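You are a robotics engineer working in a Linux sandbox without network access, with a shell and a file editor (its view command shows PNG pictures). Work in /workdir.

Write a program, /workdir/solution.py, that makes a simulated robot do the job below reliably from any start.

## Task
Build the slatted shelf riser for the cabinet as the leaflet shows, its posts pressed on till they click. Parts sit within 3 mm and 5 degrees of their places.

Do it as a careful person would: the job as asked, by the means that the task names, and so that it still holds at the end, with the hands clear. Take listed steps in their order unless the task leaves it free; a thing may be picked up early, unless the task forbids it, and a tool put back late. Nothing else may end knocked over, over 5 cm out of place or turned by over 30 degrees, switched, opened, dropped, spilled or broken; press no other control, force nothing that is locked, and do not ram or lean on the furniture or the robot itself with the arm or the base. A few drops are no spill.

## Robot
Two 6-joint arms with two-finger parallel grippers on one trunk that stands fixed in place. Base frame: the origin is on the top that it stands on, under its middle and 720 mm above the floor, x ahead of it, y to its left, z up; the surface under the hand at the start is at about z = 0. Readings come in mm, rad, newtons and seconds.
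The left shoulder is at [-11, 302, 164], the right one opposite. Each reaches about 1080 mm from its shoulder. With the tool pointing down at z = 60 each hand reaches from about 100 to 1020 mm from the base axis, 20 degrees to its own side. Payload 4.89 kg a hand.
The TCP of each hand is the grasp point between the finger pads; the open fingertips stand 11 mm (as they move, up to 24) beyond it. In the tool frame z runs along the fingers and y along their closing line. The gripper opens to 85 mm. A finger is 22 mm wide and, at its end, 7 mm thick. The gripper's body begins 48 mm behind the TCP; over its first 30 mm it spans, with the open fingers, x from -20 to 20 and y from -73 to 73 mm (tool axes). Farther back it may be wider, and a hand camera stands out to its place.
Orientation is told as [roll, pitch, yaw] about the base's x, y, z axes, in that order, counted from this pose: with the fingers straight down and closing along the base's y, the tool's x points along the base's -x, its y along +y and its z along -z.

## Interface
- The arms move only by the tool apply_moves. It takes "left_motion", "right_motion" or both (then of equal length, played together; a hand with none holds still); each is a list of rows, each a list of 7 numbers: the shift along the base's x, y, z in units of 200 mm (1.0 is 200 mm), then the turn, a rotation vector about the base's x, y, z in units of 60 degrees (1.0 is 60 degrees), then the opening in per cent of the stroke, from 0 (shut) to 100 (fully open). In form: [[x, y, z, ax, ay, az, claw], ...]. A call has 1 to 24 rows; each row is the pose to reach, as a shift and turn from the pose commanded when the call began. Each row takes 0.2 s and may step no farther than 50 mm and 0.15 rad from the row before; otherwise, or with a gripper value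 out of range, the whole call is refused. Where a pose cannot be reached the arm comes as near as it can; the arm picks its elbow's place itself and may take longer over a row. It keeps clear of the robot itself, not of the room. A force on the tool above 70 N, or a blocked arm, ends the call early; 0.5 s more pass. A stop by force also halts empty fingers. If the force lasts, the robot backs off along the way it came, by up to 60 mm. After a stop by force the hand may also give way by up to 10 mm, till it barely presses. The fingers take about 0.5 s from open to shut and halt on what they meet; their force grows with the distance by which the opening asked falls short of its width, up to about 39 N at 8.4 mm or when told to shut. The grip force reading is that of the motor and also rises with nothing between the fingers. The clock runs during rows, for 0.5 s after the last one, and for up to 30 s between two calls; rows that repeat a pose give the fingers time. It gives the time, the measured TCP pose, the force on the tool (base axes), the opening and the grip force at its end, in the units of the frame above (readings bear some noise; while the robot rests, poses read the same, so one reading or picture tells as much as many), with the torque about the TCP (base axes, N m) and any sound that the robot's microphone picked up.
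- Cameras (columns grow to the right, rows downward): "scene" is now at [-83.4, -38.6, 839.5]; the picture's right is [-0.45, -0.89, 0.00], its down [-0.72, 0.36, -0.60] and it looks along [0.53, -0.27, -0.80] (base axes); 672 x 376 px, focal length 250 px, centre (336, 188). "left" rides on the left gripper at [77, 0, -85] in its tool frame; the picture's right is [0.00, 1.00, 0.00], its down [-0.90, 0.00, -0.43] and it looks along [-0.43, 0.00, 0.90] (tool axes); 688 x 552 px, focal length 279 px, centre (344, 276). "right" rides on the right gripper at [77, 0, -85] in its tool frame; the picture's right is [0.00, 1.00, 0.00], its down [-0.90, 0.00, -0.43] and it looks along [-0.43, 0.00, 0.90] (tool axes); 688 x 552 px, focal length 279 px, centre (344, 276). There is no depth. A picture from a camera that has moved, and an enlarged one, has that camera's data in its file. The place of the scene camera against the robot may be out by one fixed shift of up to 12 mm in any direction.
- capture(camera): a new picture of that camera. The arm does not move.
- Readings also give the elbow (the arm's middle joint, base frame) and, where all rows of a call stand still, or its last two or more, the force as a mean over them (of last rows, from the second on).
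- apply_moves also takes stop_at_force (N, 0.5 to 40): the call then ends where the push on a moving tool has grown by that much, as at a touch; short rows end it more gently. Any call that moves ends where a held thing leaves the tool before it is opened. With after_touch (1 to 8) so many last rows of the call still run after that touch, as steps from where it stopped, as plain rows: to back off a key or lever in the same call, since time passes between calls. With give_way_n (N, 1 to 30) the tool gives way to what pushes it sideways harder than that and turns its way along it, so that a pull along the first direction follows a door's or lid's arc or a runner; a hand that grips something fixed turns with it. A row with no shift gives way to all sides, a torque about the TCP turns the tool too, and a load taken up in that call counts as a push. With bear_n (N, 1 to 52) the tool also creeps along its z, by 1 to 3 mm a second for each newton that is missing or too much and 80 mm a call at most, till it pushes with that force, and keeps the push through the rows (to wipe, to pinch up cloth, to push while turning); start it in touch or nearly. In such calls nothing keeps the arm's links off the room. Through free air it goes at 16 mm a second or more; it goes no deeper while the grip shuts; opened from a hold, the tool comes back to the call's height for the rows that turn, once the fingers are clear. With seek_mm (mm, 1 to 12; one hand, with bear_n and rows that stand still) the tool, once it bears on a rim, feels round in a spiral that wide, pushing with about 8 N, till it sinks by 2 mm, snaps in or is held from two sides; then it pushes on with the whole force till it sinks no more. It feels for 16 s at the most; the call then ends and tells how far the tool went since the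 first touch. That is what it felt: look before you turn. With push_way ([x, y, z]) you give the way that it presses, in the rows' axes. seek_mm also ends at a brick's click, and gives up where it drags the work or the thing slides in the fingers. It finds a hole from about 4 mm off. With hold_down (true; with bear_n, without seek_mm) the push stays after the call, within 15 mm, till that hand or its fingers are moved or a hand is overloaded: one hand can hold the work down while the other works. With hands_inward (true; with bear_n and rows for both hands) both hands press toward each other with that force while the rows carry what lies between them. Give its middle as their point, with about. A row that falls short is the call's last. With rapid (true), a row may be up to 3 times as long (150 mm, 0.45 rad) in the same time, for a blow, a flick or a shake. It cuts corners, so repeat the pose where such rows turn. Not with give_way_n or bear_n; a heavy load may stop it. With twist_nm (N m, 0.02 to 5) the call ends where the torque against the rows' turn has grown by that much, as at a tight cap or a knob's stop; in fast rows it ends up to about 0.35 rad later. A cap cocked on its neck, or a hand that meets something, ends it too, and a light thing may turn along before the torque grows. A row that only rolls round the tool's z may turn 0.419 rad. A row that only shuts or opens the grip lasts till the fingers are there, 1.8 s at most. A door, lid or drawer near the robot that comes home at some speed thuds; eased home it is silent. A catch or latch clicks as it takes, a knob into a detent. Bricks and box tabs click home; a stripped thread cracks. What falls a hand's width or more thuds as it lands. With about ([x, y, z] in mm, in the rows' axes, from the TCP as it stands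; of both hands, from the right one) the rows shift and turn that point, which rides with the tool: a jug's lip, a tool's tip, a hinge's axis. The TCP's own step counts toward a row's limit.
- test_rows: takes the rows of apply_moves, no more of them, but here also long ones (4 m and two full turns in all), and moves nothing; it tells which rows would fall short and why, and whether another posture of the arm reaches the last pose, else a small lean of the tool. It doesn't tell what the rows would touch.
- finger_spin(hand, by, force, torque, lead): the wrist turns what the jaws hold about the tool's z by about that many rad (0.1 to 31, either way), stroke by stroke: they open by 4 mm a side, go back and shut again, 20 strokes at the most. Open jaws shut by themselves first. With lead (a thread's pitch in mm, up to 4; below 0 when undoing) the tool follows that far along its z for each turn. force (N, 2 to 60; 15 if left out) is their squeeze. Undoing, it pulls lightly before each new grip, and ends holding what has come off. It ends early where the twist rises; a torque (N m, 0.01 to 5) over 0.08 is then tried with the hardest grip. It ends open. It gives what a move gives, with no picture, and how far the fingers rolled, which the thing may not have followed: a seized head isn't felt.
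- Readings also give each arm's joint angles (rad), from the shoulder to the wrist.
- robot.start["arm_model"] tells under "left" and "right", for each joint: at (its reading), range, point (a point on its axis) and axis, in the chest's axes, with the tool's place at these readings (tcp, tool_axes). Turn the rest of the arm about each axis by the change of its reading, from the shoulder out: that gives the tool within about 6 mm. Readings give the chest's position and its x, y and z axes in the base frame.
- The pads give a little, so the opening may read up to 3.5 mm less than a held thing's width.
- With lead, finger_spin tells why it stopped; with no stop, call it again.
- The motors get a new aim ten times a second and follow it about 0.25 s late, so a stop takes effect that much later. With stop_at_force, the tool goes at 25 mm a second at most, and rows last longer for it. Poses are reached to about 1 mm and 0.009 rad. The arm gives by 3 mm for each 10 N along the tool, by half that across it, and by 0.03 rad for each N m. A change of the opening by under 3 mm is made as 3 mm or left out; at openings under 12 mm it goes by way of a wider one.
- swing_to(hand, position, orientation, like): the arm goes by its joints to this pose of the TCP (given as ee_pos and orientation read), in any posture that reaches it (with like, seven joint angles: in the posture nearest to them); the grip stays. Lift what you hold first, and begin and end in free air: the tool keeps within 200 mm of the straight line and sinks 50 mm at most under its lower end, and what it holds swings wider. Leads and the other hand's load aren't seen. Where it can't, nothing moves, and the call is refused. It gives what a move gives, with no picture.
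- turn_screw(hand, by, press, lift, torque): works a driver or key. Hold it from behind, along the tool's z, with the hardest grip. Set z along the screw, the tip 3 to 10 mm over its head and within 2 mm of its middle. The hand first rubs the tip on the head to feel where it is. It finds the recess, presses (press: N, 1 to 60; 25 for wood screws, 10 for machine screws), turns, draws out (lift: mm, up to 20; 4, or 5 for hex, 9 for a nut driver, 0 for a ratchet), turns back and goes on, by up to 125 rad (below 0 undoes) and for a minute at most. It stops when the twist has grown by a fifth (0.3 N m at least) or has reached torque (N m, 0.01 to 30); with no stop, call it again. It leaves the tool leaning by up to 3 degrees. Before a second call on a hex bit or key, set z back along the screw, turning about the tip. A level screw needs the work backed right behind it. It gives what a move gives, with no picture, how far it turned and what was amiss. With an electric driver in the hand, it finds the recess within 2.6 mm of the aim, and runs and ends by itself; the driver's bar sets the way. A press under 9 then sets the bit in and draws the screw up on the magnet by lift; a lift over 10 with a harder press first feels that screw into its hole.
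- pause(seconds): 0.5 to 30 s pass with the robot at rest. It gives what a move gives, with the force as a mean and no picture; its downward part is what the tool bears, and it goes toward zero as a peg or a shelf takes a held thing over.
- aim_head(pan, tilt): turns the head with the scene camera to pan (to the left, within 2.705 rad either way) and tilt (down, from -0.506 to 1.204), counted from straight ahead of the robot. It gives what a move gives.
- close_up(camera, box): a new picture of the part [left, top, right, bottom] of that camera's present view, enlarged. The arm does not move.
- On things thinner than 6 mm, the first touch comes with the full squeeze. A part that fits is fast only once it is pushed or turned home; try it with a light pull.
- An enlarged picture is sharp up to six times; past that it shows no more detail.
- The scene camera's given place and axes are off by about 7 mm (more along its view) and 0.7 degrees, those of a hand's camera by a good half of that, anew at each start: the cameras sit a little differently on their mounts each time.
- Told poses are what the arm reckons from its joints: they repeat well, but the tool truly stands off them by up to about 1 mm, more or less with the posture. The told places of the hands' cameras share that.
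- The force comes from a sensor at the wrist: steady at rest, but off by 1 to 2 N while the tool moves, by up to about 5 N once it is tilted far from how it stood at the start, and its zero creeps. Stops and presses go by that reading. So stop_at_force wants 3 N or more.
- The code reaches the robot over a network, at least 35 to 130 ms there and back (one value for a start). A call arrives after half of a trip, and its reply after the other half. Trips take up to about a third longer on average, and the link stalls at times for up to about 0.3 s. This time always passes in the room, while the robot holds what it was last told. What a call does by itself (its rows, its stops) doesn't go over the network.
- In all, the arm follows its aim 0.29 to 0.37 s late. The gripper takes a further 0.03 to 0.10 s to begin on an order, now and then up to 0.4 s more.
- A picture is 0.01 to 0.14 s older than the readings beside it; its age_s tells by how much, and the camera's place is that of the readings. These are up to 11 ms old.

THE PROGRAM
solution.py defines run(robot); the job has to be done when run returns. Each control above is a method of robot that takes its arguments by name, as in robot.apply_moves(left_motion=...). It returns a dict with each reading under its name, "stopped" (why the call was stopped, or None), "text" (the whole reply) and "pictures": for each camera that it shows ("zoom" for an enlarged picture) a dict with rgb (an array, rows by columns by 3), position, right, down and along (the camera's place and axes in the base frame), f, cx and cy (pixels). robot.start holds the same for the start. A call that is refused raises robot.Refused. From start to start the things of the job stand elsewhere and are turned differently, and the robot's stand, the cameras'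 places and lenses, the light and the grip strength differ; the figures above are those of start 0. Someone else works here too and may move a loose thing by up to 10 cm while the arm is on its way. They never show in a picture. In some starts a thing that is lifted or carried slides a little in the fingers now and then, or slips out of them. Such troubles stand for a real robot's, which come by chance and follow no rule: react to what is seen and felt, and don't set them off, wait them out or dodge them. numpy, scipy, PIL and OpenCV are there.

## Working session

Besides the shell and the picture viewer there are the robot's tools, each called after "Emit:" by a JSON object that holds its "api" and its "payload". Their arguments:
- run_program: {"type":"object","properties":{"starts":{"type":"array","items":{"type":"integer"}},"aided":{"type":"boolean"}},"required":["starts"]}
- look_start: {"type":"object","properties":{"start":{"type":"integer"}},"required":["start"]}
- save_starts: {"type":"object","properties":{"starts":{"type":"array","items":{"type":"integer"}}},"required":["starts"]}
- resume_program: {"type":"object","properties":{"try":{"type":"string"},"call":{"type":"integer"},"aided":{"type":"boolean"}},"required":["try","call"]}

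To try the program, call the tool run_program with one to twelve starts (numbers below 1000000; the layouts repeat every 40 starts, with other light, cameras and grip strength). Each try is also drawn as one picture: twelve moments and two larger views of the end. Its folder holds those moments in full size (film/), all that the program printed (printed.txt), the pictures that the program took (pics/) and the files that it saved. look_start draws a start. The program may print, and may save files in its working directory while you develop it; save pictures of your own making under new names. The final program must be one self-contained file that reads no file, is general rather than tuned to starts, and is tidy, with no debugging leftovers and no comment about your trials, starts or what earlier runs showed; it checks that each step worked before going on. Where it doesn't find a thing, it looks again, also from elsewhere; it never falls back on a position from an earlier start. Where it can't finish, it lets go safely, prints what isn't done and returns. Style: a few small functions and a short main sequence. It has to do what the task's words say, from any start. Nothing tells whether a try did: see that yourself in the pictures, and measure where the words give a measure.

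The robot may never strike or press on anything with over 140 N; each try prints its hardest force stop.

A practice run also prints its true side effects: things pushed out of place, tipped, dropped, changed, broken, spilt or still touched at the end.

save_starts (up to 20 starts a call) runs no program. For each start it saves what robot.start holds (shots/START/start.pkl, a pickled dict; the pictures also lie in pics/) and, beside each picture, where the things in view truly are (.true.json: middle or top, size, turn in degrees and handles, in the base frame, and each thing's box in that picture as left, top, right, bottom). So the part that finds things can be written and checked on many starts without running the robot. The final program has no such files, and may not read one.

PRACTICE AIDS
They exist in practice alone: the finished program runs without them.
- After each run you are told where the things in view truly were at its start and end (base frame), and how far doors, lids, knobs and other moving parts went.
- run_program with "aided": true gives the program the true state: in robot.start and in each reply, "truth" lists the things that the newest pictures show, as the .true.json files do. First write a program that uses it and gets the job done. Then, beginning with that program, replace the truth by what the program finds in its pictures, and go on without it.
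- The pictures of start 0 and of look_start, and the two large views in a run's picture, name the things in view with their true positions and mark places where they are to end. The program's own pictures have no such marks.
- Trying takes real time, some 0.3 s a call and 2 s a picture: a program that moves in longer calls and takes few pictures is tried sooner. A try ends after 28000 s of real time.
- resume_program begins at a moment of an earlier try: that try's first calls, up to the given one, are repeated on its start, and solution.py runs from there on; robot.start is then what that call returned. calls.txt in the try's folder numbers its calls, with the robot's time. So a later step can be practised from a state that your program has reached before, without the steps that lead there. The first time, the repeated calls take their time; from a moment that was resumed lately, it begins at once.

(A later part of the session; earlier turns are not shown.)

```bash
cd /workdir && cat job.py
```

```text
from plan import *

# ---------------------------------------------------------------- keeping track of the bench

SURVEY = [(340, -850), (340, -640), (340, -430), (340, -200)]
WIDER_SURVEY = [(200, -900), (460, -760), (460, -450), (440, -150), (300, 20), (200, -60)]
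SURE, PLAUSIBLE = 0.5, 0.3  # shares of a thing's edges that the pictures must show


class Bench:
    """What is known of the things on the bench, and the looks that keep it up to date."""

    def __init__(self, arm):
        self.arm, self.frame, self.leaflet, self.ground, self.held = arm, None, None, None, None
        self.trays, self.loose, self.built, self.failed_picks = [], [], [], []

    def things(self, without=None):
        return [thing for thing in (self.frame, self.leaflet, *self.trays, *self.loose) if thing is not without]

    def parts(self, kind):
        return [part for part in self.loose if part.shape is kind]

    def open_seats(self, kind):
        """The seats still to fill: far ones first, and last the ones that the arm's shoulder passes."""
        seats = [seat for seat in SEATS if seat.shape is kind and seat not in self.built]
        return sorted(seats, key=lambda seat: apply(self.frame.T, seat.place) @ (-1, 0.3, 0))

    def set_built(self, seats):
        self.built, self.frame.shape = seats, frame_with(seats)

    def views_from(self, poses):
        views = []
        for T in poses:
            if self.arm.reaches(self.arm.route(self.arm.T, T)):
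                self.arm.travel(T)
                views.append(self.arm.look())
        if not views:
            raise Failed("there is no place to look from")
        return views

    def overview(self, spots):
        spots = sorted(spots, key=lambda spot: spot[1], reverse=bool(self.arm.T[1, 3] > -520))
        return self.views_from([pose((x, y, 320), pitch=8) @ DOWN for x, y in spots])

    def views_over(self, place, stances=((0, -50), (0, 50))):
        """Pictures from above a place, each with its turn of the hand and its shift to the side."""
        spot = place + (25, 0, 0) - self.arm.base
        x, y, _ = self.arm.base + spot * max(1, 270 / norm(spot[:2]))
        poses = [pose((x, y + side, max(place[2] + 180, TRAVEL_HEIGHT)), yaw) @ DOWN for yaw, side in stances]
        return self.views_from(sorted(poses, key=lambda T: round(norm(T[:3, 3] - self.arm.T[:3, 3]))))

    def find_frame(self, views):
        """Fits the frame, with what is built on it, first where it was and then wherever the views show its bars."""
        best, found = PLAUSIBLE, None
        for T in frame_guesses(views, self.frame):
            frame = Thing(frame_with(self.built), level(T))
            share = fit(frame, views, LEVEL, self.loose, (8, 5, 3, 1.5, 1), calibrate=not self.ground)
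            log("frame", round(share, 2), brief(frame.T))  #dev
            record("frame", [frame], views)  #dev
            if share > best:
                best, found = share, frame
            if share > SURE:
                break
        if not found:
            raise Failed("the frame is not in sight")
        self.frame = found

    def find_parts(self, views, doubted):
        """Measures the doubted parts again and looks for those that are not accounted for."""
        for part in list(doubted):
            self.loose.remove(part)
            self.loose += filter(None, [recognise(part.shape, [part.T], views, self.things())])
        wanted = [kind for kind in (POST, RAIL, SLAT) for _ in range(len(self.open_seats(kind)) - len(self.parts(kind)))]
        self.loose += search(wanted, views, self.things(), self.ground)
        log("loose", *[f"{p.shape.name}{brief(p.T).round().astype(int).tolist()}{p.note}".replace(" ", "") for p in self.loose[-1 if len(doubted) == 1 else 0:]])  #dev
        record("loose", self.loose, views)  #dev

    def calibrate(self, views):
        """Finds how the camera sits on the hand, from more views of the frame with the hand turned three ways."""
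        place = self.frame.place.copy()
        turned = self.views_over(place, ((90, 0), (0, 0), (-90, 0)))
        self.find_frame(turned)
        if norm(self.frame.place - place) > 18:
            raise Failed("the frame has moved")
        self.find_frame(views + turned)
        log("mount", to_twist(View.mount_error))  #dev
        return turned

    def survey(self, spots=SURVEY):
        """Looks the whole bench over."""
        self.arm.opening = 85
        views = self.overview(spots)
        try:
            self.find_frame(views)
        except Failed:
            views += self.overview(WIDER_SURVEY)
            self.find_frame(views)
        views += [] if self.ground else self.calibrate(views)
        self.ground = Ground(views, apply(self.frame.T, SIGNS * (126, 101, 0)))
        self.leaflet = self.leaflet or leaflet_beyond(self.frame, self.ground)
        self.trays = [Thing(TRAY, level(T)) for T in match_pattern(views, TRAY_PATTERN, 2)]
        log("fixed", [brief(t.T)[[0, 1, 3]].round() for t in [self.leaflet] + self.trays], self.leaflet.shape.half)  #dev
        self.find_parts(views, self.loose)


def level(T):
    return pose((*T[:2, 3], 0), heading(T[:3, 0]))


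def frame_guesses(views, last):
    if last:
        yield last.T
    for T in match_pattern(views, FRAME_PATTERN, 2):
        yield max((T @ turn for turn in HALVES), key=lambda guess: guess[:3, 0] @ (last.T if last else T)[:3, 0])


# ---------------------------------------------------------------- getting ready


def park(arm):
    arm.go(raised(arm.T, 350 - arm.T[2, 3]), pose(arm.base + (360, -120, 350)) @ DOWN)


def slide_frame(bench, goal):
    """Takes the frame by a corner and leads it toward the goal, as long as it goes lightly."""
    arm, frame = bench.arm, bench.frame
    poses = plan_slide(arm, frame, goal, bench.things(without=frame))
    arm.opening = 32
    arm.travel(poses[0] @ BACK_OFF)
    if fit(Thing(frame.shape, frame.T), [arm.look()], (1, 1, 1, 0.1, 0.1, 0.3), bench.loose, (3, 1.5)) < PLAUSIBLE:
        raise Failed("the frame has moved")
    if not arm.move(poses[0], step=10, stop_at_force=6):
        raise Failed("something is in the fingers' way to the frame")
    arm.set_fingers(0)
    if not 12 < arm.gap < 22:
        raise Failed("the fingers did not shut on the frame")
    for T in steps(poses, 10)[1:]:
        if not arm.move(T, step=4) or norm(arm.force[:2]) > 15:
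            break
    frame.T = arm.T @ inv(poses[0]) @ frame.T
    arm.set_fingers(32)
    bench.find_frame(bench.views_over(frame.place))


def make_room(bench):
    """Slides the frame out of the sweep of the arm's shoulder."""
    for _ in range(14):
        goal = next_slide(bench.arm, bench.frame, bench.ground)
        if goal is None:
            break
        slide_frame(bench, goal)
    if bench.arm.radius(apply(bench.frame.T, [seat.place for seat in SEATS])).min() < 150:
        raise Failed("the frame lies too near the arm to build on")


# ---------------------------------------------------------------- putting one part in its place


def choose(bench, seat):
    """A loose part for the seat, with the plan to move it. A part that lies askew is first measured from close by."""
    arm, kind = bench.arm, seat.shape
    for spots in (None, SURVEY, SURVEY + WIDER_SURVEY):
        if spots:
            bench.survey(spots)
        for part in sorted(bench.parts(kind), key=lambda p: arm.radius(p.place) - 500 * p.T[2, 2] - 10 * p.place[2]):
            if kind is RAIL or bench.failed_picks or part.T[2, 2] < 0.99:
                known = list(bench.loose)
                bench.find_parts(bench.views_over(part.place), [part])
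                part = next((p for p in bench.parts(kind) if p not in known), None)
            plan = part and plan_transfer(arm, part, bench.frame.T @ seat.T, bench.things(without=part), bench.failed_picks)
            if plan:
                return part, *plan
    raise Failed(f"there is no {kind.name} that the hand can take")


def take(bench, part, grip, opening):
    """Grips the part and lifts it."""
    arm, name = bench.arm, part.shape.name
    arm.opening = opening
    arm.travel(part.T @ grip @ BACK_OFF)
    bench.failed_picks.append(part.T @ grip)
    axes = inv(part.T) @ pose((part.T @ grip)[:3, 3], heading((part.T @ grip)[:3, 1]) - 90)
    before = part.T  #dev
    views = [arm.look()]
    share = fit(part, views, (3, 3, 0.2, 0.5, 0.2, 3), bench.things(without=part), (5, 3, 1.5, 1), pivot=axes)
    log("take", round(share, 2), part.shares, to_twist(inv(before) @ part.T))  #dev
    record("take", [part], views)  #dev
    if share < PLAUSIBLE:
        raise Failed(f"the {name} is no longer where it was")
    arm.move(part.T @ grip @ pose((0, 0, -45)), part.T @ grip, step=8, stop_at_force=6)
    if norm(arm.T[:3, 3] - (part.T @ grip)[:3, 3]) > 6:
        raise Failed(f"something is in the fingers' way to the {name}")
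    arm.set_fingers(0)
    if abs(arm.gap - part.shape.width) > 3:
        raise Failed(f"the fingers did not shut on the {name}")
    bench.loose.remove(part)
    bench.held = Held(part, grip @ pose((inv(part.T @ grip) @ arm.T)[:3, 3] * (1, 0, 1)))
    arm.go(raised(arm.T, 20), step=8)


class Held:
    """A part in the hand: its kind, where it was taken from, and the tool's pose on it."""

    def __init__(self, part, grip):
        self.kind, self.home, self.grip = part.shape, part.T, grip

    def thing(self, arm):
        return Thing(self.kind, arm.T @ inv(self.grip))


def measure_in_hand(bench, views):
    """Finds out how the held part sits between the pads: about as it was gripped, or else slid or swung."""
    arm, held, best = bench.arm, bench.held, (0.0, None)
    sway = held.kind.sway
    for spread, reaches in (((0.2 + sway / 4, 0.4, 0.4 + sway / 4, 0.3, sway, 0.3), (1.5 + sway, 2, 1)),
                            ((4, 0.4, 6, 0.3, 10, 0.3), (12, 8, 5, 3, 1.5, 1))):
        part = held.thing(arm)
        share = fit(part, views, spread, [bench.frame], reaches, pivot=held.grip)
        log("in hand", round(share, 2), part.shares, to_twist(inv(arm.T) @ part.T @ held.grip))  #dev
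        record("hand", [part], views)  #dev
        if share > best[0] + 0.12:
            best = share, inv(part.T) @ arm.T
    if abs(arm.gap - held.kind.width) > 3 or best[0] < PLAUSIBLE:
        raise Failed(f"the {held.kind.name} is not in the hand as it should be")
    held.grip = best[1]


def look_at_seat(bench, seat):
    """Measures the held part and the frame under it in the same pictures."""
    arm, kind = bench.arm, bench.held.kind
    nearest = min(apply(bench.frame.T @ seat, kind.ends), key=lambda end: norm(end - (arm.T @ MOUNT)[:3, 3]))
    views = [arm.look(), arm.look(nearest + (0, 0, kind.stroke + 8), 2.5)]
    measure_in_hand(bench, views)
    frame = Thing(bench.frame.shape, level(bench.frame.T))
    share = fit(frame, views, (3, 3, 0.3, 0.03, 0.03, 0.5), [bench.held.thing(arm), *bench.loose], (5, 3, 1.5, 1))
    log("frame near", round(share, 2), to_twist(frame.T @ inv(bench.frame.T))[3:], (frame.T @ seat - bench.frame.T @ seat)[:3, 3], frame.T[2, 3].round(2))  #dev
    record("near", [frame], views)  #dev
    if share < PLAUSIBLE:
        raise Failed("the frame has moved")
    bench.frame = frame


def line_up(bench, goal):
    arm, held = bench.arm, bench.held
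    for _ in range(6):
        arm.go(goal @ held.grip, step=15)
        if off_seat(held.thing(arm), goal)[0] < 0.75:
            break
    log("lined up", _, np.round(off_seat(held.thing(arm), goal), 2))  #dev


def press(arm, limit, tare):
    """Pushes straight down, harder step by step, till it clicks or the force passes the limit; then eases off."""
    clicks = arm.clicks
    for _ in range(12):
        if arm.clicks > clicks or arm.force[2] - tare > limit or not arm.move(raised(arm.T, -3), step=1.5):
            break
    arm.move(raised(arm.T, 0.33 * max(arm.force[2] - tare, 0)), step=4)


def insert(bench, seat):
    """Puts the held part on its seat, which is given in the frame's axes, and lets go of it."""
    arm, held, kind, clicks = bench.arm, bench.held, bench.held.kind, bench.arm.clicks
    miss = lambda: off_seat(held.thing(arm), bench.frame.T @ seat)
    hover = lambda: raised(bench.frame.T @ seat @ held.grip, kind.stroke + 16)
    arm.travel(hover())
    for nudge in ((0, 0), (0, 0), (1.3, 0), (-1.3, 0), (0, 1.3), (0, -1.3)):
        look_at_seat(bench, seat)
        line_up(bench, shifted(bench.frame.T @ seat, (*nudge, kind.stroke + 4)))
        tare = arm.force[2]
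        arm.move(raised(arm.T, -miss()[1] - 3), step=3, stop_at_force=6)
        log("lowered", np.round(miss(), 2))  #dev
        if miss()[1] < kind.stroke - 1.5:
            press(arm, 26 if kind is POST else 6, tare)
            log("pressed", arm.clicks, np.round(miss(), 2))  #dev
            if arm.clicks == clicks:
                look_at_seat(bench, seat)
                log("seen", np.round(miss(), 2))  #dev
            if arm.clicks > clicks or max(np.abs(miss())) < 4:
                arm.set_fingers(kind.width + 8)
                bench.held = None
                return arm.go(arm.T @ BACK_OFF, step=20)
        arm.go(raised(arm.T, max(kind.stroke + 12 - miss()[1], 12)), hover(), step=8)
    raise Failed(f"the {kind.name} does not go onto its seat")


def press_home(bench, seat):
    """Presses on a post's cap with the shut fingertips, which can push harder than the pads can hold."""
    arm, top = bench.arm, apply(bench.frame.T, seat.place + (0, 0, 50))
    poses = [pose(top + (0, 0, 30), pitch=lean) @ DOWN @ pose((0, 0, -tip_reach(0))) for lean in (0, 10, 20)]
    arm.opening = 0
    arm.travel(next((T for T in poses if arm.reaches([T, raised(T, -35)])), poses[-1]))
    tare = arm.force[2]
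    if not arm.move(raised(arm.T, -36), step=4, stop_at_force=6):
        press(arm, 52, tare)
    arm.go(raised(arm.T, 40))


def fill(bench, seat):
    """Gets a part onto the seat, unless one is there already, and a post pressed on till it clicks."""
    arm, clicks = bench.arm, bench.arm.clicks
    there = [part for part in bench.parts(seat.shape) if sits_on(part, bench.frame.T @ seat.T)]
    if there:
        bench.loose.remove(there[0])
    else:
        part, grip, opening, target = choose(bench, seat)
        take(bench, part, grip, opening)
        clicks = arm.clicks
        insert(bench, inv(bench.frame.T) @ target)
    bench.set_built(bench.built + [seat])
    bench.failed_picks.clear()
    for _ in range(2):
        if seat.shape is POST and arm.clicks == clicks:
            press_home(bench, seat)
    if seat.shape is POST and arm.clicks == clicks:
        print("No click was heard from one post, though it was pressed as hard as is safe.")


def let_go(bench):
    """Sets a held part back where it came from, frees the fingers and lifts the hand."""
    arm, held = bench.arm, bench.held
    bench.held = None
    if held and abs(arm.gap - held.kind.width) < 3:
        arm.move(*arm.route(arm.T, raised(held.home @ held.grip, 30)))
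        arm.move(raised(arm.T, -34), step=4, stop_at_force=5)
    arm.set_fingers(min(max(arm.gap + 10, arm.opening), 85) if arm.opening == 0 else arm.opening)
    arm.move(arm.T @ BACK_OFF, raised(arm.T @ BACK_OFF, max(TRAVEL_HEIGHT - 55 - arm.T[2, 3], 0)), step=20)


def check(bench):
    """Looks the work over; a seat whose part does not sit right counts as open again."""
    bench.arm.opening = 85
    newest = bench.built[-1]
    views = bench.views_over(bench.frame.place + (0, 0, newest.place[2]))
    bench.find_frame(views)
    for seat in [seat for seat in bench.built if seat.shape is newest.shape]:
        rest = [other for other in bench.built if other is not seat]
        part = Thing(seat.shape, bench.frame.T @ seat.T)
        share = fit(part, views, (2, 2, 2, 1, 2, 2), [Thing(frame_with(rest), bench.frame.T)], (5, 3, 1.5, 1))
        log("check", round(share, 2), part.shares, np.round(off_seat(part, bench.frame.T @ seat.T), 1), to_twist(inv(bench.frame.T @ seat.T) @ part.T).round(1))  #dev
        record("check", [part], views)  #dev
        if share < PLAUSIBLE or not sits_on(part, bench.frame.T @ seat.T):
            bench.set_built(rest)


def build(bench, kind):
    """One step of the leaflet: fills all seats of this kind, and begins anew from a fresh look where that fails."""
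    for attempt in range(8):
        try:
            if attempt or not bench.ground:
                bench.survey()
            if kind is POST:
                make_room(bench)
            for seat in bench.open_seats(kind):
                log("=====", seat.shape.name, apply(bench.frame.T, seat.place))  #dev
                fill(bench, seat)
            check(bench)
            if not bench.open_seats(kind):
                return
        except Failed as trouble:
            print(f"Looking again: {trouble}.")
            log("FAILED", trouble)  #dev
            let_go(bench)
    raise Failed(f"the {kind.name}s could not all be put on")


def run(robot):
    bench = Bench(Arm(robot, "right"))
    try:
        park(Arm(robot, "left"))
        for kind in (POST, RAIL, SLAT):
            build(bench, kind)
        print("The riser is built.")
    except (Failed, robot.Refused) as trouble:
        let_go(bench)
        left = [seat.shape.name for seat in SEATS if seat not in bench.built]
        print(f"Not finished: {trouble}. Still to put on: {', '.join(left)}.")
```

```bash
cd /workdir && cat vis.py find.py parts.py
```

```text
from geo import *

# ---------------------------------------------------------------- shapes

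METAL, BLACK, PIN, HAND = 1, 2, 3, 4


class Shape:
    """Boxes (middle, size, material) and round holes (middle, radius), with points along their edges."""

    def __init__(self, boxes, holes=()):
        self.boxes = boxes
        self.mid = np.array([b[0] for b in boxes], float)
        self.half = np.array([b[1] for b in boxes], float) / 2
        self.material = np.array([b[2] for b in boxes])
        self.corners = self.mid[:, None] + SIGNS * self.half[:, None]
        marks = []
        for corners in self.corners:
            for a, b in itertools.combinations(range(8), 2):
                span = corners[b] - corners[a]
                if a ^ b in (1, 2, 4) and norm(span) > 4:
                    n = int(np.clip(norm(span) / 3.5, 2, 24))
                    marks += [(corners[a] + span * (k + 1) / (n + 1), span / norm(span), 0) for k in range(n)]
        for middle, radius in holes:
            for a in np.radians(np.arange(0, 360, 22.5)):
                marks.append((middle + radius * np.array([np.cos(a), np.sin(a), 0]), (-np.sin(a), np.cos(a), 0), 1))
        self.points, self.tangents, self.on_hole = (np.array(column) for column in zip(*marks))


class Thing:
    def __init__(self, shape, T):
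        self.shape, self.T = shape, T

    @property
    def place(self):
        return self.T[:3, 3]

    def distances(self, points):
        """Signed distance of each point from the nearest box."""
        out = abs(apply(inv(self.T), points)[:, None] - self.shape.mid) - self.shape.half
        return (norm(np.maximum(out, 0), axis=2) + np.minimum(out.max(2), 0)).min(1)


def cast(origin, rays, things):
    """First hit of each ray: how far along it, on which material, and the normal of that face."""
    depth, material, normal = np.full(len(rays), np.inf), np.zeros(len(rays), int), np.zeros((len(rays), 3))
    index = np.arange(len(rays))
    for thing in things:
        s, R = thing.shape, thing.T[:3, :3]
        slope = 1 / (rays @ R + 1e-12)[:, None]
        middle, spread = (s.mid - (origin - thing.T[:3, 3]) @ R) * slope, s.half * abs(slope)
        enter = (middle - spread).max(2)
        enter[(enter > (middle + spread).min(2)) | (enter < 0)] = np.inf
        box = enter.argmin(1)
        hit = enter[index, box] < depth
        depth[hit], material[hit] = enter[index, box][hit], s.material[box[hit]]
        normal[hit] = R.T[(middle - spread)[index, box].argmax(1)[hit]]
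    return depth, material, normal


# ---------------------------------------------------------------- pictures

MOUNT = np.array([[0, -0.9028, -0.4301, 77], [1, 0, 0, 0], [0, -0.4301, 0.9028, -84.2], [0, 0, 0, 1]])


def tip_reach(gap):
    """How far the fingertips stand beyond the TCP at this opening."""
    return float(np.interp(gap, [0, 20, 40, 60, 85], [24, 23.5, 22, 18.5, 11]))


@functools.cache
def hand_shape(gap):
    """Palm, body, camera with its bracket, plug, and the links of both fingers."""
    boxes = [((0, 0, -66), (38, 64, 36)), ((0, 0, -150), (76, 76, 140)), ((88, 0, -104), (30, 30, 32)),
             ((55, 0, -110), (40, 16, 8)), ((-46, 0, -97), (22, 26, 38))]
    tip = tip_reach(gap)
    for side in (-1, 1):
        boxes += [((0, side * (gap / 2 + 4), tip - 19), (23, 8, 38)), ((0, side * (gap / 2 + 9), tip - 27), (16, 10, 30)),
                  ((0, side * (gap / 2 + 16), tip - 47), (30, 32, 20)), ((0, side * (gap * 0.4 + 26), tip - 65), (38, 46, 22))]
    return Shape([(middle, size, HAND) for middle, size in boxes])


class View:
    """One picture of the right hand's camera. mount_error is the calibration that all views share."""
    mount_error = np.eye(4)

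    def __init__(self, picture, gap):
        self.f, self.centre = picture["f"], np.array([picture["cx"], picture["cy"]])
        self.rgb = cv2.GaussianBlur(picture["rgb"].astype(np.float32), (0, 0), 0.7)
        self.size = np.array(self.rgb.shape[1::-1])
        self.told = np.eye(4)
        self.told[:3] = np.array([picture[k] for k in ("right", "down", "along", "position")]).T
        self.told = from_twist(to_twist(self.told))
        self.tool = from_twist(to_twist(self.told @ inv(MOUNT)))
        self.hand, self.classes = Thing(hand_shape(round(gap)), self.tool), None
        self.gap = gap  #dev

    @property
    def T(self):
        return self.told @ View.mount_error

    def project(self, points):
        local = apply(inv(self.T), points)
        depth = np.maximum(local[..., 2], 1e-3)
        return self.centre - 0.5 + self.f * local[..., :2] / depth[..., None], depth

    def rays(self, pixels):
        return np.c_[(pixels + 0.5 - self.centre) / self.f, np.ones(len(pixels))] @ self.T[:3, :3].T

    def inside(self, pixels, margin=0):
        return ((pixels.T >= margin) & (pixels.T <= self.size[:, None] - 1 - margin)).all(0)


def sample(image, pixels):
    flat = pixels.reshape(len(pixels), -1, 2).astype(np.float32)
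    values = cv2.remap(image, flat, None, cv2.INTER_LINEAR, borderMode=cv2.BORDER_REPLICATE)
    return values.reshape(pixels.shape[:-1] + image.shape[2:])


# ---------------------------------------------------------------- fitting a shape to the edges in pictures


def expected_edges(view, thing, others):
    """The thing's edge points that this view should show, and on which side of each it is darker (0: unknown)."""
    s = thing.shape
    pixel, depth, normal = edge_normals(view, thing.T, s.points, s.tangents)
    keep = np.flatnonzero(view.inside(pixel, 3) & (depth > 20))
    pixel, depth, step = pixel[keep], depth[keep], normal[keep] * (0.3 * view.f / depth[keep])[:, None]
    scene = [thing, view.hand, *others]
    (d0, m0, n0), (d1, m1, n1) = (cast(view.T[:3, 3], view.rays(pixel + k * step), scene) for k in (-1, 1))
    visible = (np.minimum(d0, d1) > depth - 2.5) & (np.minimum(d0, d1) < depth + 2.5) & (m0 != HAND) & (m1 != HAND)
    crease = (m0 == METAL) & ((abs((n0 * n1).sum(1)) < 0.9) | (np.maximum(d0, d1) > depth + 5))
    hole = s.on_hole[keep] == 1
    facing = np.sign((view.T[:3, 3] - thing.T[:3, 3]) @ thing.T[:3, 2])
    lighter = np.where(hole, facing, (m0 == BLACK) * 1.0 - (m1 == BLACK))
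    chosen = visible & ((m0 != m1) | crease | hole)
    return keep[chosen], lighter[chosen]


def edge_normals(view, T, points, tangents):
    pixel, depth = view.project(apply(T, points))
    run = view.project(apply(T, points + 0.1 * tangents))[0] - pixel
    return pixel, depth, np.c_[-run[:, 1], run[:, 0]] / (norm(run, axis=1)[:, None] + 1e-9)


def match_edges(view, thing, chosen, lighter, reach):
    """Looks up to reach mm across each expected edge for the real one; gives those found, their normals and pixels."""
    points = thing.shape.points[chosen]
    pixel, depth, normal = edge_normals(view, thing.T, points, thing.shape.tangents[chosen])
    scale = view.f / depth
    step = np.maximum(reach * scale / 10, 0.5)
    across = np.arange(-12, 13)[None, :, None, None] * (step[:, None] * normal)[:, None, None]
    length = np.where(thing.shape.on_hole[chosen] == 1, 0.15, 0.5) * scale
    along = np.arange(-2, 3)[None, None, :, None] * (length[:, None] * normal[:, ::-1] * (1, -1))[:, None, None]
    profile = sample(view.rgb, pixel[:, None, None] + across + along).mean(2)
    change = profile[:, 2:] - profile[:, :-2]
    slope = norm(change, axis=2) * (change.sum(2) * lighter[:, None] >= 0)
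    peak = (slope[:, 1:-1] >= slope[:, :-2]) & (slope[:, 1:-1] > slope[:, 2:])
    contrast = slope[:, 1:-1] / (profile[:, 2:-2].mean(2) + 40)
    merit = peak * (contrast > 0.05) * np.sqrt(contrast) * np.exp(-np.linspace(-1, 1, 21) ** 2)
    best, row = merit.argmax(1), np.arange(len(points))
    a, b, c = (slope[row, best + k] for k in range(3))
    offset = (best - 10 + 0.5 * (a - c) / np.minimum(a - 2 * b + c, -1e-6)) * step
    found = merit[row, best] > 0
    return chosen[found], normal[found], (pixel + offset[:, None] * normal)[found]


def edge_equations(view, T, points, normal, target):
    """Distances (mm) from the projected points to their edges, their slopes by thing and by camera, pixel sizes."""
    relative = inv(view.T) @ T
    local = apply(relative, points)
    pixel, depth = view.project(apply(T, points))
    miss = ((pixel - target) * normal).sum(1) * depth / view.f
    grad = np.c_[normal, -(normal * local[:, :2]).sum(1) / depth]
    own = grad @ relative[:3, :3]
    slopes = np.c_[own, np.radians(np.cross(points, own)), -grad, -np.radians(np.cross(local, grad))]
    return miss, slopes, depth / view.f


def fit(thing, views, spread, others=(), reaches=(6, 3, 1.5, 1), pivot=np.eye(4), calibrate=False):
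    """Moves the thing, within about spread (three mm and three degree values in the pivot's axes), till its edges
    lie on those in the views. Gives the share of its edges that were found there, lengthwise or crosswise, whichever is less."""
    start, points, n = thing.T @ pivot, apply(inv(pivot), thing.shape.points), 12 if calibrate else 6
    prior = 1 / np.r_[spread, 4, 4, 4, 0.4, 0.4, 0.4][:n] ** 2
    for reach in reaches:
        edges = [(view, *expected_edges(view, thing, others)) for view in views]
        edges = [e for e in edges if len(e[1])]
        if not edges:
            return 0.0
        for _ in range(2):
            matches = [(view, *match_edges(view, thing, chosen, lighter, reach)) for view, chosen, lighter in edges]
            for _ in range(3):
                rows = [edge_equations(view, thing.T @ pivot, points[found], *rest) for view, found, *rest in matches]
                miss, slopes, size = map(np.concatenate, zip(*rows))
                noise = np.hypot(0.2 * reach, 0.5 * size)
                weight = 0.3 / noise ** 2 / (1 + (miss / noise) ** 2)
                state = np.r_[to_twist(inv(start) @ thing.T @ pivot), to_twist(View.mount_error)][:n]
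                J = slopes[:, :n]
                step = -np.linalg.solve((J.T * weight) @ J + np.diag(prior), (J.T * weight) @ miss + prior * state)
                thing.T = thing.T @ pivot @ from_twist(step[:6]) @ inv(pivot)
                if calibrate:
                    View.mount_error = View.mount_error @ from_twist(step[6:])
    expected = np.concatenate([e[1] for e in edges])
    met = np.concatenate([m[1] for m in matches])[abs(miss) < np.hypot(0.5, 0.8 * size)]
    lengthwise = abs(thing.shape.tangents[:, 0]) > 0.99
    thing.shares = [(int(group[met].sum()), int(group[expected].sum())) for group in (lengthwise, ~lengthwise)]  #dev
    return float(min((group[met].sum() + 2) / (group[expected].sum() + 3) for group in (lengthwise, ~lengthwise)))
from vis import *

# ---------------------------------------------------------------- finding things on the bench

AREA, CELL = np.array([[-60, -1150], [700, 350]]), 2.0
WHITE, DARK, GREEN, BLUE = 1, 2, 3, 4


def colour_classes(view):
    """Per pixel: how surely it is bright metal, black plastic, the green bench top, a blue tray."""
    if view.classes is None:
        r, g, b = np.log(view.rgb + 8).transpose(2, 0, 1)
        greenness, blueness, light = g - (r + b) / 2, (b - r) / 2, view.rgb.mean(2)
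        plain = soft((0.2 - abs(blueness)) / 0.06)
        green = plain * soft((greenness - 0.095) / 0.03)
        bench = light[green > 0.9]
        light = light / (np.percentile(bench, 70) if bench.size > 2000 else 150)
        white = (plain - green) * soft((light - 0.85) / 0.2)
        dark = plain * soft((0.11 - greenness) / 0.04) * soft((0.58 - light) / 0.15)
        view.classes = np.dstack([white, dark, green, soft((blueness - 0.2) / 0.06)]).astype(np.float32)
    return view.classes


def soft(x):
    return np.clip(x + 0.5, 0, 1)


def uncovered(view, things):
    """Which pixels neither the hand nor one of these things covers."""
    mask = np.ones(view.rgb.shape[:2], np.uint8)
    for thing in (view.hand, *things):
        pixels, depth = view.project(apply(thing.T, thing.shape.corners))
        for outline in np.clip(pixels, -3000, 3000)[(depth.min(1) > 5) & (thing.shape.material > 0)]:
            cv2.fillConvexPoly(mask, cv2.convexHull(outline.astype(np.int32)), 0)
    return cv2.erode(mask, np.ones((3, 3), np.uint8))


def top_views(views, height, known=()):
    """The colour classes of each view laid onto the level plane at this height, and where each view sees it."""
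    xs, ys = (np.arange(low, high, CELL) for low, high in AREA.T)
    grid = np.dstack([*np.meshgrid(xs, ys), np.full((len(ys), len(xs)), height)])
    layers, seen = [], []
    for view in views:
        pixels = np.clip(view.project(grid)[0], -9, 9999).astype(np.float32)
        seen.append(cv2.remap(uncovered(view, known), pixels, None, cv2.INTER_NEAREST))
        layers.append(cv2.remap(colour_classes(view), pixels, None, cv2.INTER_LINEAR) * seen[-1][..., None])
    return np.array(layers), np.array(seen, np.float32)


def match_pattern(views, pattern, count, known=()):
    """The best level poses of a pattern: its height, the turn after which it repeats, and its patches
    (x, y, length, width, colour class; a negative class means any other colour)."""
    height, period, patches = pattern
    layers, seen = top_views(views, height, known)
    plan = layers.sum(0) / np.maximum(seen.sum(0), 1.5)[..., None]
    outline = cv2.convexHull(cv2.findNonZero(seen.sum(0)))[:, 0]
    best, best_yaw = np.zeros(plan.shape[:2], np.float32), np.zeros(plan.shape[:2])
    for yaw in np.arange(0, period, 3.0):
        turn = pose(yaw=-yaw)[:2, :2]
        low, high = (outline @ turn.T).min(0), (outline @ turn.T).max(0)
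        M, size = np.c_[turn, -low], tuple((high - low).astype(int) + 1)
        turned, score = cv2.split(cv2.warpAffine(plan, M, size)), 1.0
        for x, y, length, width, colour in patches:
            mean = cv2.blur(turned[abs(colour) - 1], (int(length / CELL) | 1, int(width / CELL) | 1))
            mean = cv2.warpAffine(mean, np.c_[np.eye(2), [-x / CELL, -y / CELL]], size, flags=cv2.INTER_NEAREST)
            score = score * (mean if colour > 0 else 1 - mean)
        score = cv2.warpAffine(score, M, plan.shape[1::-1], flags=cv2.WARP_INVERSE_MAP | cv2.INTER_LINEAR)
        best_yaw[score > best] = yaw
        best = np.maximum(best, score)
    found = []
    while len(found) < count and best.max() > 0.03:
        row, column = np.unravel_index(best.argmax(), best.shape)
        found.append(pose([*(AREA[0] + CELL * np.array([column, row])), height], best_yaw[row, column]))
        cv2.circle(best, (int(column), int(row)), int(max(18, 0.6 * max(p[1] for p in patches)) / CELL), 0, -1)
    return found


class Ground:
    """A map of the bench top: where it ends, and where nothing but the frame lies on it."""

    def __init__(self, views, frame_corners):
        free = (top_views(views, 0)[0][..., GREEN - 1] > 0.6).any(0).astype(np.uint8)
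        cv2.fillConvexPoly(free, cv2.convexHull(self.cells(frame_corners).round().astype(np.int32)), 1)
        free = cv2.morphologyEx(free, cv2.MORPH_CLOSE, np.ones((7, 7), np.uint8))
        self.distance = CELL * (ndimage.distance_transform_edt(free) - ndimage.distance_transform_edt(1 - free))
        self.outline = cv2.convexHull(cv2.findNonZero((self.distance > 25).astype(np.uint8)))
        cv2.imwrite("free.png", np.clip(self.distance * 4 + 100, 0, 255).astype(np.uint8)[::-1])  #dev

    @staticmethod
    def cells(points):
        return (points[..., :2] - AREA[0]) / CELL

    def margin(self, points):
        """The distance from each point to the nearest thing."""
        return ndimage.map_coordinates(self.distance, np.moveaxis(self.cells(points), -1, 0)[::-1], order=1)

    def bears(self, point):
        return CELL * cv2.pointPolygonTest(self.outline, self.cells(point).tolist(), True) > -35


def blackness(thing, views, others):
    """How many of the thing's black pieces look black, less those that don't."""
    black = thing.shape.material == BLACK
    points = apply(thing.T, (thing.shape.corners[black] + thing.shape.mid[black, None]).reshape(-1, 3) / 2)
    total = 0.0
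    for view in views:
        pixels = view.project(points)[0]
        shown = view.inside(pixels) & (cast(view.T[:3, 3], view.rays(pixels), [thing, view.hand, *others])[1] == BLACK)
        if shown.any():
            total += (2 * sample(colour_classes(view), pixels[shown])[:, DARK - 1] - 1).sum() / 8
    return total / len(views)
from find import *

# ---------------------------------------------------------------- the parts

HALF_LONG, HALF_SHORT, PINS = 110.5, 85.5, (-80, -40, 0, 40, 80)
CORNERS = [(a * HALF_LONG, b * HALF_SHORT) for a in (-1, 1) for b in (-1, 1)]
ENDS = (-1, 1)

FRAME = Shape([((0, b * HALF_SHORT, 9.5), (202, 18.7, 14), METAL) for b in ENDS]
              + [((a * HALF_LONG, 0, 9.5), (18.7, 152, 14), METAL) for a in ENDS] + [((0, 0, 11.5), (202, 152, 2), 0)]
              + [((x, y, z), size, BLACK) for x, y in CORNERS
                 for z, size in ((9.5, (19, 19, 14)), (25, (14.2, 14.2, 17)), (35.25, (11, 11, 3.5)))])
FRAME_PATTERN = (18, 180, [(0, b * HALF_SHORT, 180, 10, WHITE) for b in ENDS] + [(a * HALF_LONG, 0, 10, 130, WHITE) for a in ENDS]
                 + [(x, y, 14, 14, -WHITE) for x, y in CORNERS] + [(0, b * 104, 180, 6, -WHITE) for b in ENDS])
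TRAY = Shape([((0, b * 128, 6), (300, 4, 12), PIN) for b in ENDS] + [((a * 148, 0, 6), (4, 260, 12), PIN) for a in ENDS])
TRAY_PATTERN = (12, 180, [(0, b * y, 260, 6, colour) for b in ENDS for y, colour in ((124, BLUE), (136, -BLUE))]
                + [(a * x, 0, 6, 220, colour) for a in ENDS for x, colour in ((144, BLUE), (156, -BLUE))])


class Kind(Shape):
    """A sort of part.
    holds: where fingers may take it: a point, and how far their tips reach past that.
    sides: the turns of the hand about it. twins: the turns of it that make no difference.
    sway: by how many degrees it commonly swings between the pads.
    ends: its points that must meet their mates. stroke: how far it goes down from where they meet."""

    def __init__(self, name, width, boxes, holds, sides, twins, sway, ends, stroke, holes=()):
        super().__init__(boxes, holes)
        self.name, self.width, self.holds, self.sides, self.twins = name, width, holds, sides, twins
        self.sway, self.ends, self.stroke = sway, np.array(ends), stroke


QUARTERS, HALVES = [pose(yaw=a) for a in (0, 90, 180, 270)], [pose(yaw=a) for a in (0, 180)]
ROLLS = [pose(roll=a) for a in (0, 90, -90)]

POST = Kind("post", 19, [((0, 0, -1.75), (18.7, 18.7, 96.5), METAL), ((0, 0, 48.25), (18.9, 18.9, 3.5), BLACK)],
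            holds=[((0, 0, 40), 23.5), ((0, 0, 25), 8)], sides=QUARTERS, twins=QUARTERS, sway=0.5, ends=[(0, 0, -50)], stroke=20.5)
RAIL = Kind("rail", 19, [((0, 0, 0), (152, 18.7, 18.7), METAL)] + [((x, 0, 13.8), (5, 5, 9), PIN) for x in PINS]
            + [((b * HALF_SHORT, 0, z), size, BLACK) for b in ENDS
               for z, size in ((0, (18.9, 18.7, 18.7)), (-15.5, (9.5, 3.9, 12)), (-15.5, (3.9, 9.5, 12)), (-23, (5.5, 5.5, 3)))],
            holds=[((x, 0, 0), depth) for depth in (8, 2) for x in (20, -20, 60, -60)],
            sides=[roll @ half for roll in ROLLS for half in HALVES], twins=HALVES,
            sway=3, ends=[(b * HALF_SHORT, 0, -24) for b in ENDS], stroke=15)
SLAT = Kind("slat", 22, [((0, 0, 0), (240, 22, 10), METAL)], holes=[(np.array([a * HALF_LONG, 0, 5]), 3.5) for a in ENDS],
            holds=[((x, 0, 0), depth) for depth in (9, 3.5) for x in (15, -15, 45, -45)],
            sides=HALVES, twins=HALVES, sway=1, ends=[(a * HALF_LONG, 0, -5) for a in ENDS], stroke=9)

SEATS = ([Thing(POST, pose((x, y, 66.5))) for x, y in CORNERS] + [Thing(RAIL, pose((a * HALF_LONG, 0, 126), 90)) for a in ENDS]
         + [Thing(SLAT, pose((0, y, 140.5))) for y in PINS])


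def frame_with(seats):
    return Shape(FRAME.boxes + [(apply(seat.T, middle), abs(seat.T[:3, :3]) @ size, material)
                                for seat in seats for middle, size, material in seat.shape.boxes])


def bar_pattern(height, length, colour):
    return (height, 180, [(a * length / 4, 0, length / 2 - 10, 10, WHITE) for a in ENDS] * 2
            + [(a * (length / 2 + 9), 0, 10, 14, colour) for a in ENDS] + [(0, b * 23, length, 6, -WHITE) for b in ENDS])


# What shows a part from above, and the poses that it may have under that pattern.
CAP = [(0, 0, 14, 14, DARK)] * 2 + [(a * 18, 0, 8, 14, -DARK) for a in ENDS] + [(0, b * 18, 14, 8, -DARK) for b in ENDS]
LOOKS = ([(POST, (z, 1, CAP), [pose((0, 0, -50), a) for a in (0, 30, 60)]) for z in (104, 125)]
         + [(SLAT, bar_pattern(z, 240, -WHITE), [pose((0, 0, -5))]) for z in (24, 45, 150, 80)]
         + [(RAIL, bar_pattern(z, 152, DARK), [raised(roll, -9.5) for roll in ROLLS]) for z in (32, 55, 135)]
         + [(POST, bar_pattern(z, 100, -WHITE), [pose((0, 0, -9.5), pitch=a) for a in (90, -90)]) for z in (22, 40)])
LOOSE, LEVEL = (6, 6, 6, 12, 12, 12), (8, 8, 0.3, 0.03, 0.03, 5)


def recognise(kind, guesses, views, others):
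    """The part that the views show near one of the guessed poses, or None."""
    best, found = 0.55, None
    for T in guesses:
        part = Thing(kind, T)
        share, black = fit(part, views, LOOSE, others, (8, 5, 3, 1.5, 1)), blackness(part, views, others)
        part.note = (round(share, 2), round(float(black), 1))  #dev
        if share > 0.4 and share + 0.3 * black > best and apply(part.T, kind.corners)[..., 2].min() > -6:
            best, found = share + 0.3 * black, part
    return found


def search(wanted, views, known, ground):
    """Finds parts of the wanted kinds, one for each entry at most, that are not among the known things."""
    found, wanted = [], list(wanted)
    for kind, pattern, offsets in LOOKS:
        for T in match_pattern(views, pattern, wanted.count(kind) + 3, known + found) if kind in wanted else ():
            if kind in wanted and ground.bears(T[:3, 3]):
                part = recognise(kind, [T @ offset for offset in offsets], views, known + found)
                if part and all(thing.distances([part.place])[0] > 3 for thing in known + found):
                    found.append(part)
                    wanted.remove(kind)
    return found


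def off_seat(part, target):
    """How far the part's ends are from their places: sideways, and the higher one upward."""
    offsets = apply(part.T, part.shape.ends) - apply(target, part.shape.ends)
    return norm(offsets[:, :2], axis=1).max(), offsets[:, 2].max()


def sits_on(part, target):
    return any(max(np.abs(off_seat(part, target @ twin))) < 3 for twin in part.shape.twins) and part.T[2, 2] > 0.99
```

```bash
cd /workdir && cat dev.py; grep -n "=====" runs/015_start16/log.txt; wc -l runs/015_start16/log.txt; cat runs/015_start16/printed.txt
```

```text
import pickle, json, re, time
T00 = time.time()
cv2.setNumThreads(1)
np.set_printoptions(precision=2, suppress=True, linewidth=200)
LOG = open("log.txt", "w")
def log(*a):
    print(re.sub(r"(?<=\S) +", " ", " ".join(map(str, a))).replace("[ ", "[").replace(" ]", "]"), file=LOG, flush=True)
def brief(T):
    return np.r_[T[:3, 3], Rotation.from_matrix(T[:3, :3]).as_euler("ZYX", degrees=True)]
def log_move(arm, poses, options):
    r = arm.reply
    extra = {k: v for k, v in r.items() if not k.startswith(("left_", "right_", "chest", "head", "text", "pictures", "time_s", "truth", "right joints", "left joints")) and v}
    T = poses[-1]
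    extra = {k[:30]: str(v)[:110] for k, v in extra.items() if not k.startswith("stopped in")}
    if "changed by as much" in str(extra.get("stopped")): extra["stopped"] = "touch"
    log(f"  {arm.side[0]} t={r['time_s']}/{time.time()-T00:.0f} to", brief(T @ DOWN).round(1), "e", np.r_[arm.T[:3, 3] - T[:3, 3], to_twist(arm.T @ inv(T))[3:]].round(1), "F", arm.force, "gap", arm.gap, options or "", extra or "")
def record(tag, things, views):
    RECORDS.append(dict(tag=tag, things=[(getattr(t.shape, "name", len(t.shape.boxes)), t.T.copy()) for t in things], cal=View.mount_error.copy(),
                        views=[(v.told[:3, 3].copy(), v.f, v.gap) for v in views]))
    pickle.dump(RECORDS, open("records.pkl", "wb"))
RECORDS = []
32:===== post [456.02 -631.75 66.9]
55:===== post [465.05 -410.82 66.22]
77:===== post [285. -624.7 66.15]
100:===== post [294.36 -403.89 66.21]
131:===== rail [370.64 -628.2 125.36]
159:===== rail [379.11 -407.67 125.68]
233:===== rail [379.3 -407.8 125.66]
319 runs/015_start16/log.txt
Looking again: the rail does not go onto its seat.
Looking again: the rail does not go onto its seat.
Looking again: there is no place to look from.
Looking again: there is no place to look from.
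Looking again: there is no place to look from.
Looking again: there is no place to look from.
Looking again: there is no place to look from.
Looking again: there is no place to look from.
Not finished: the rails could not all be put on. Still to put on: rail, slat, slat, slat, slat, slat.
```

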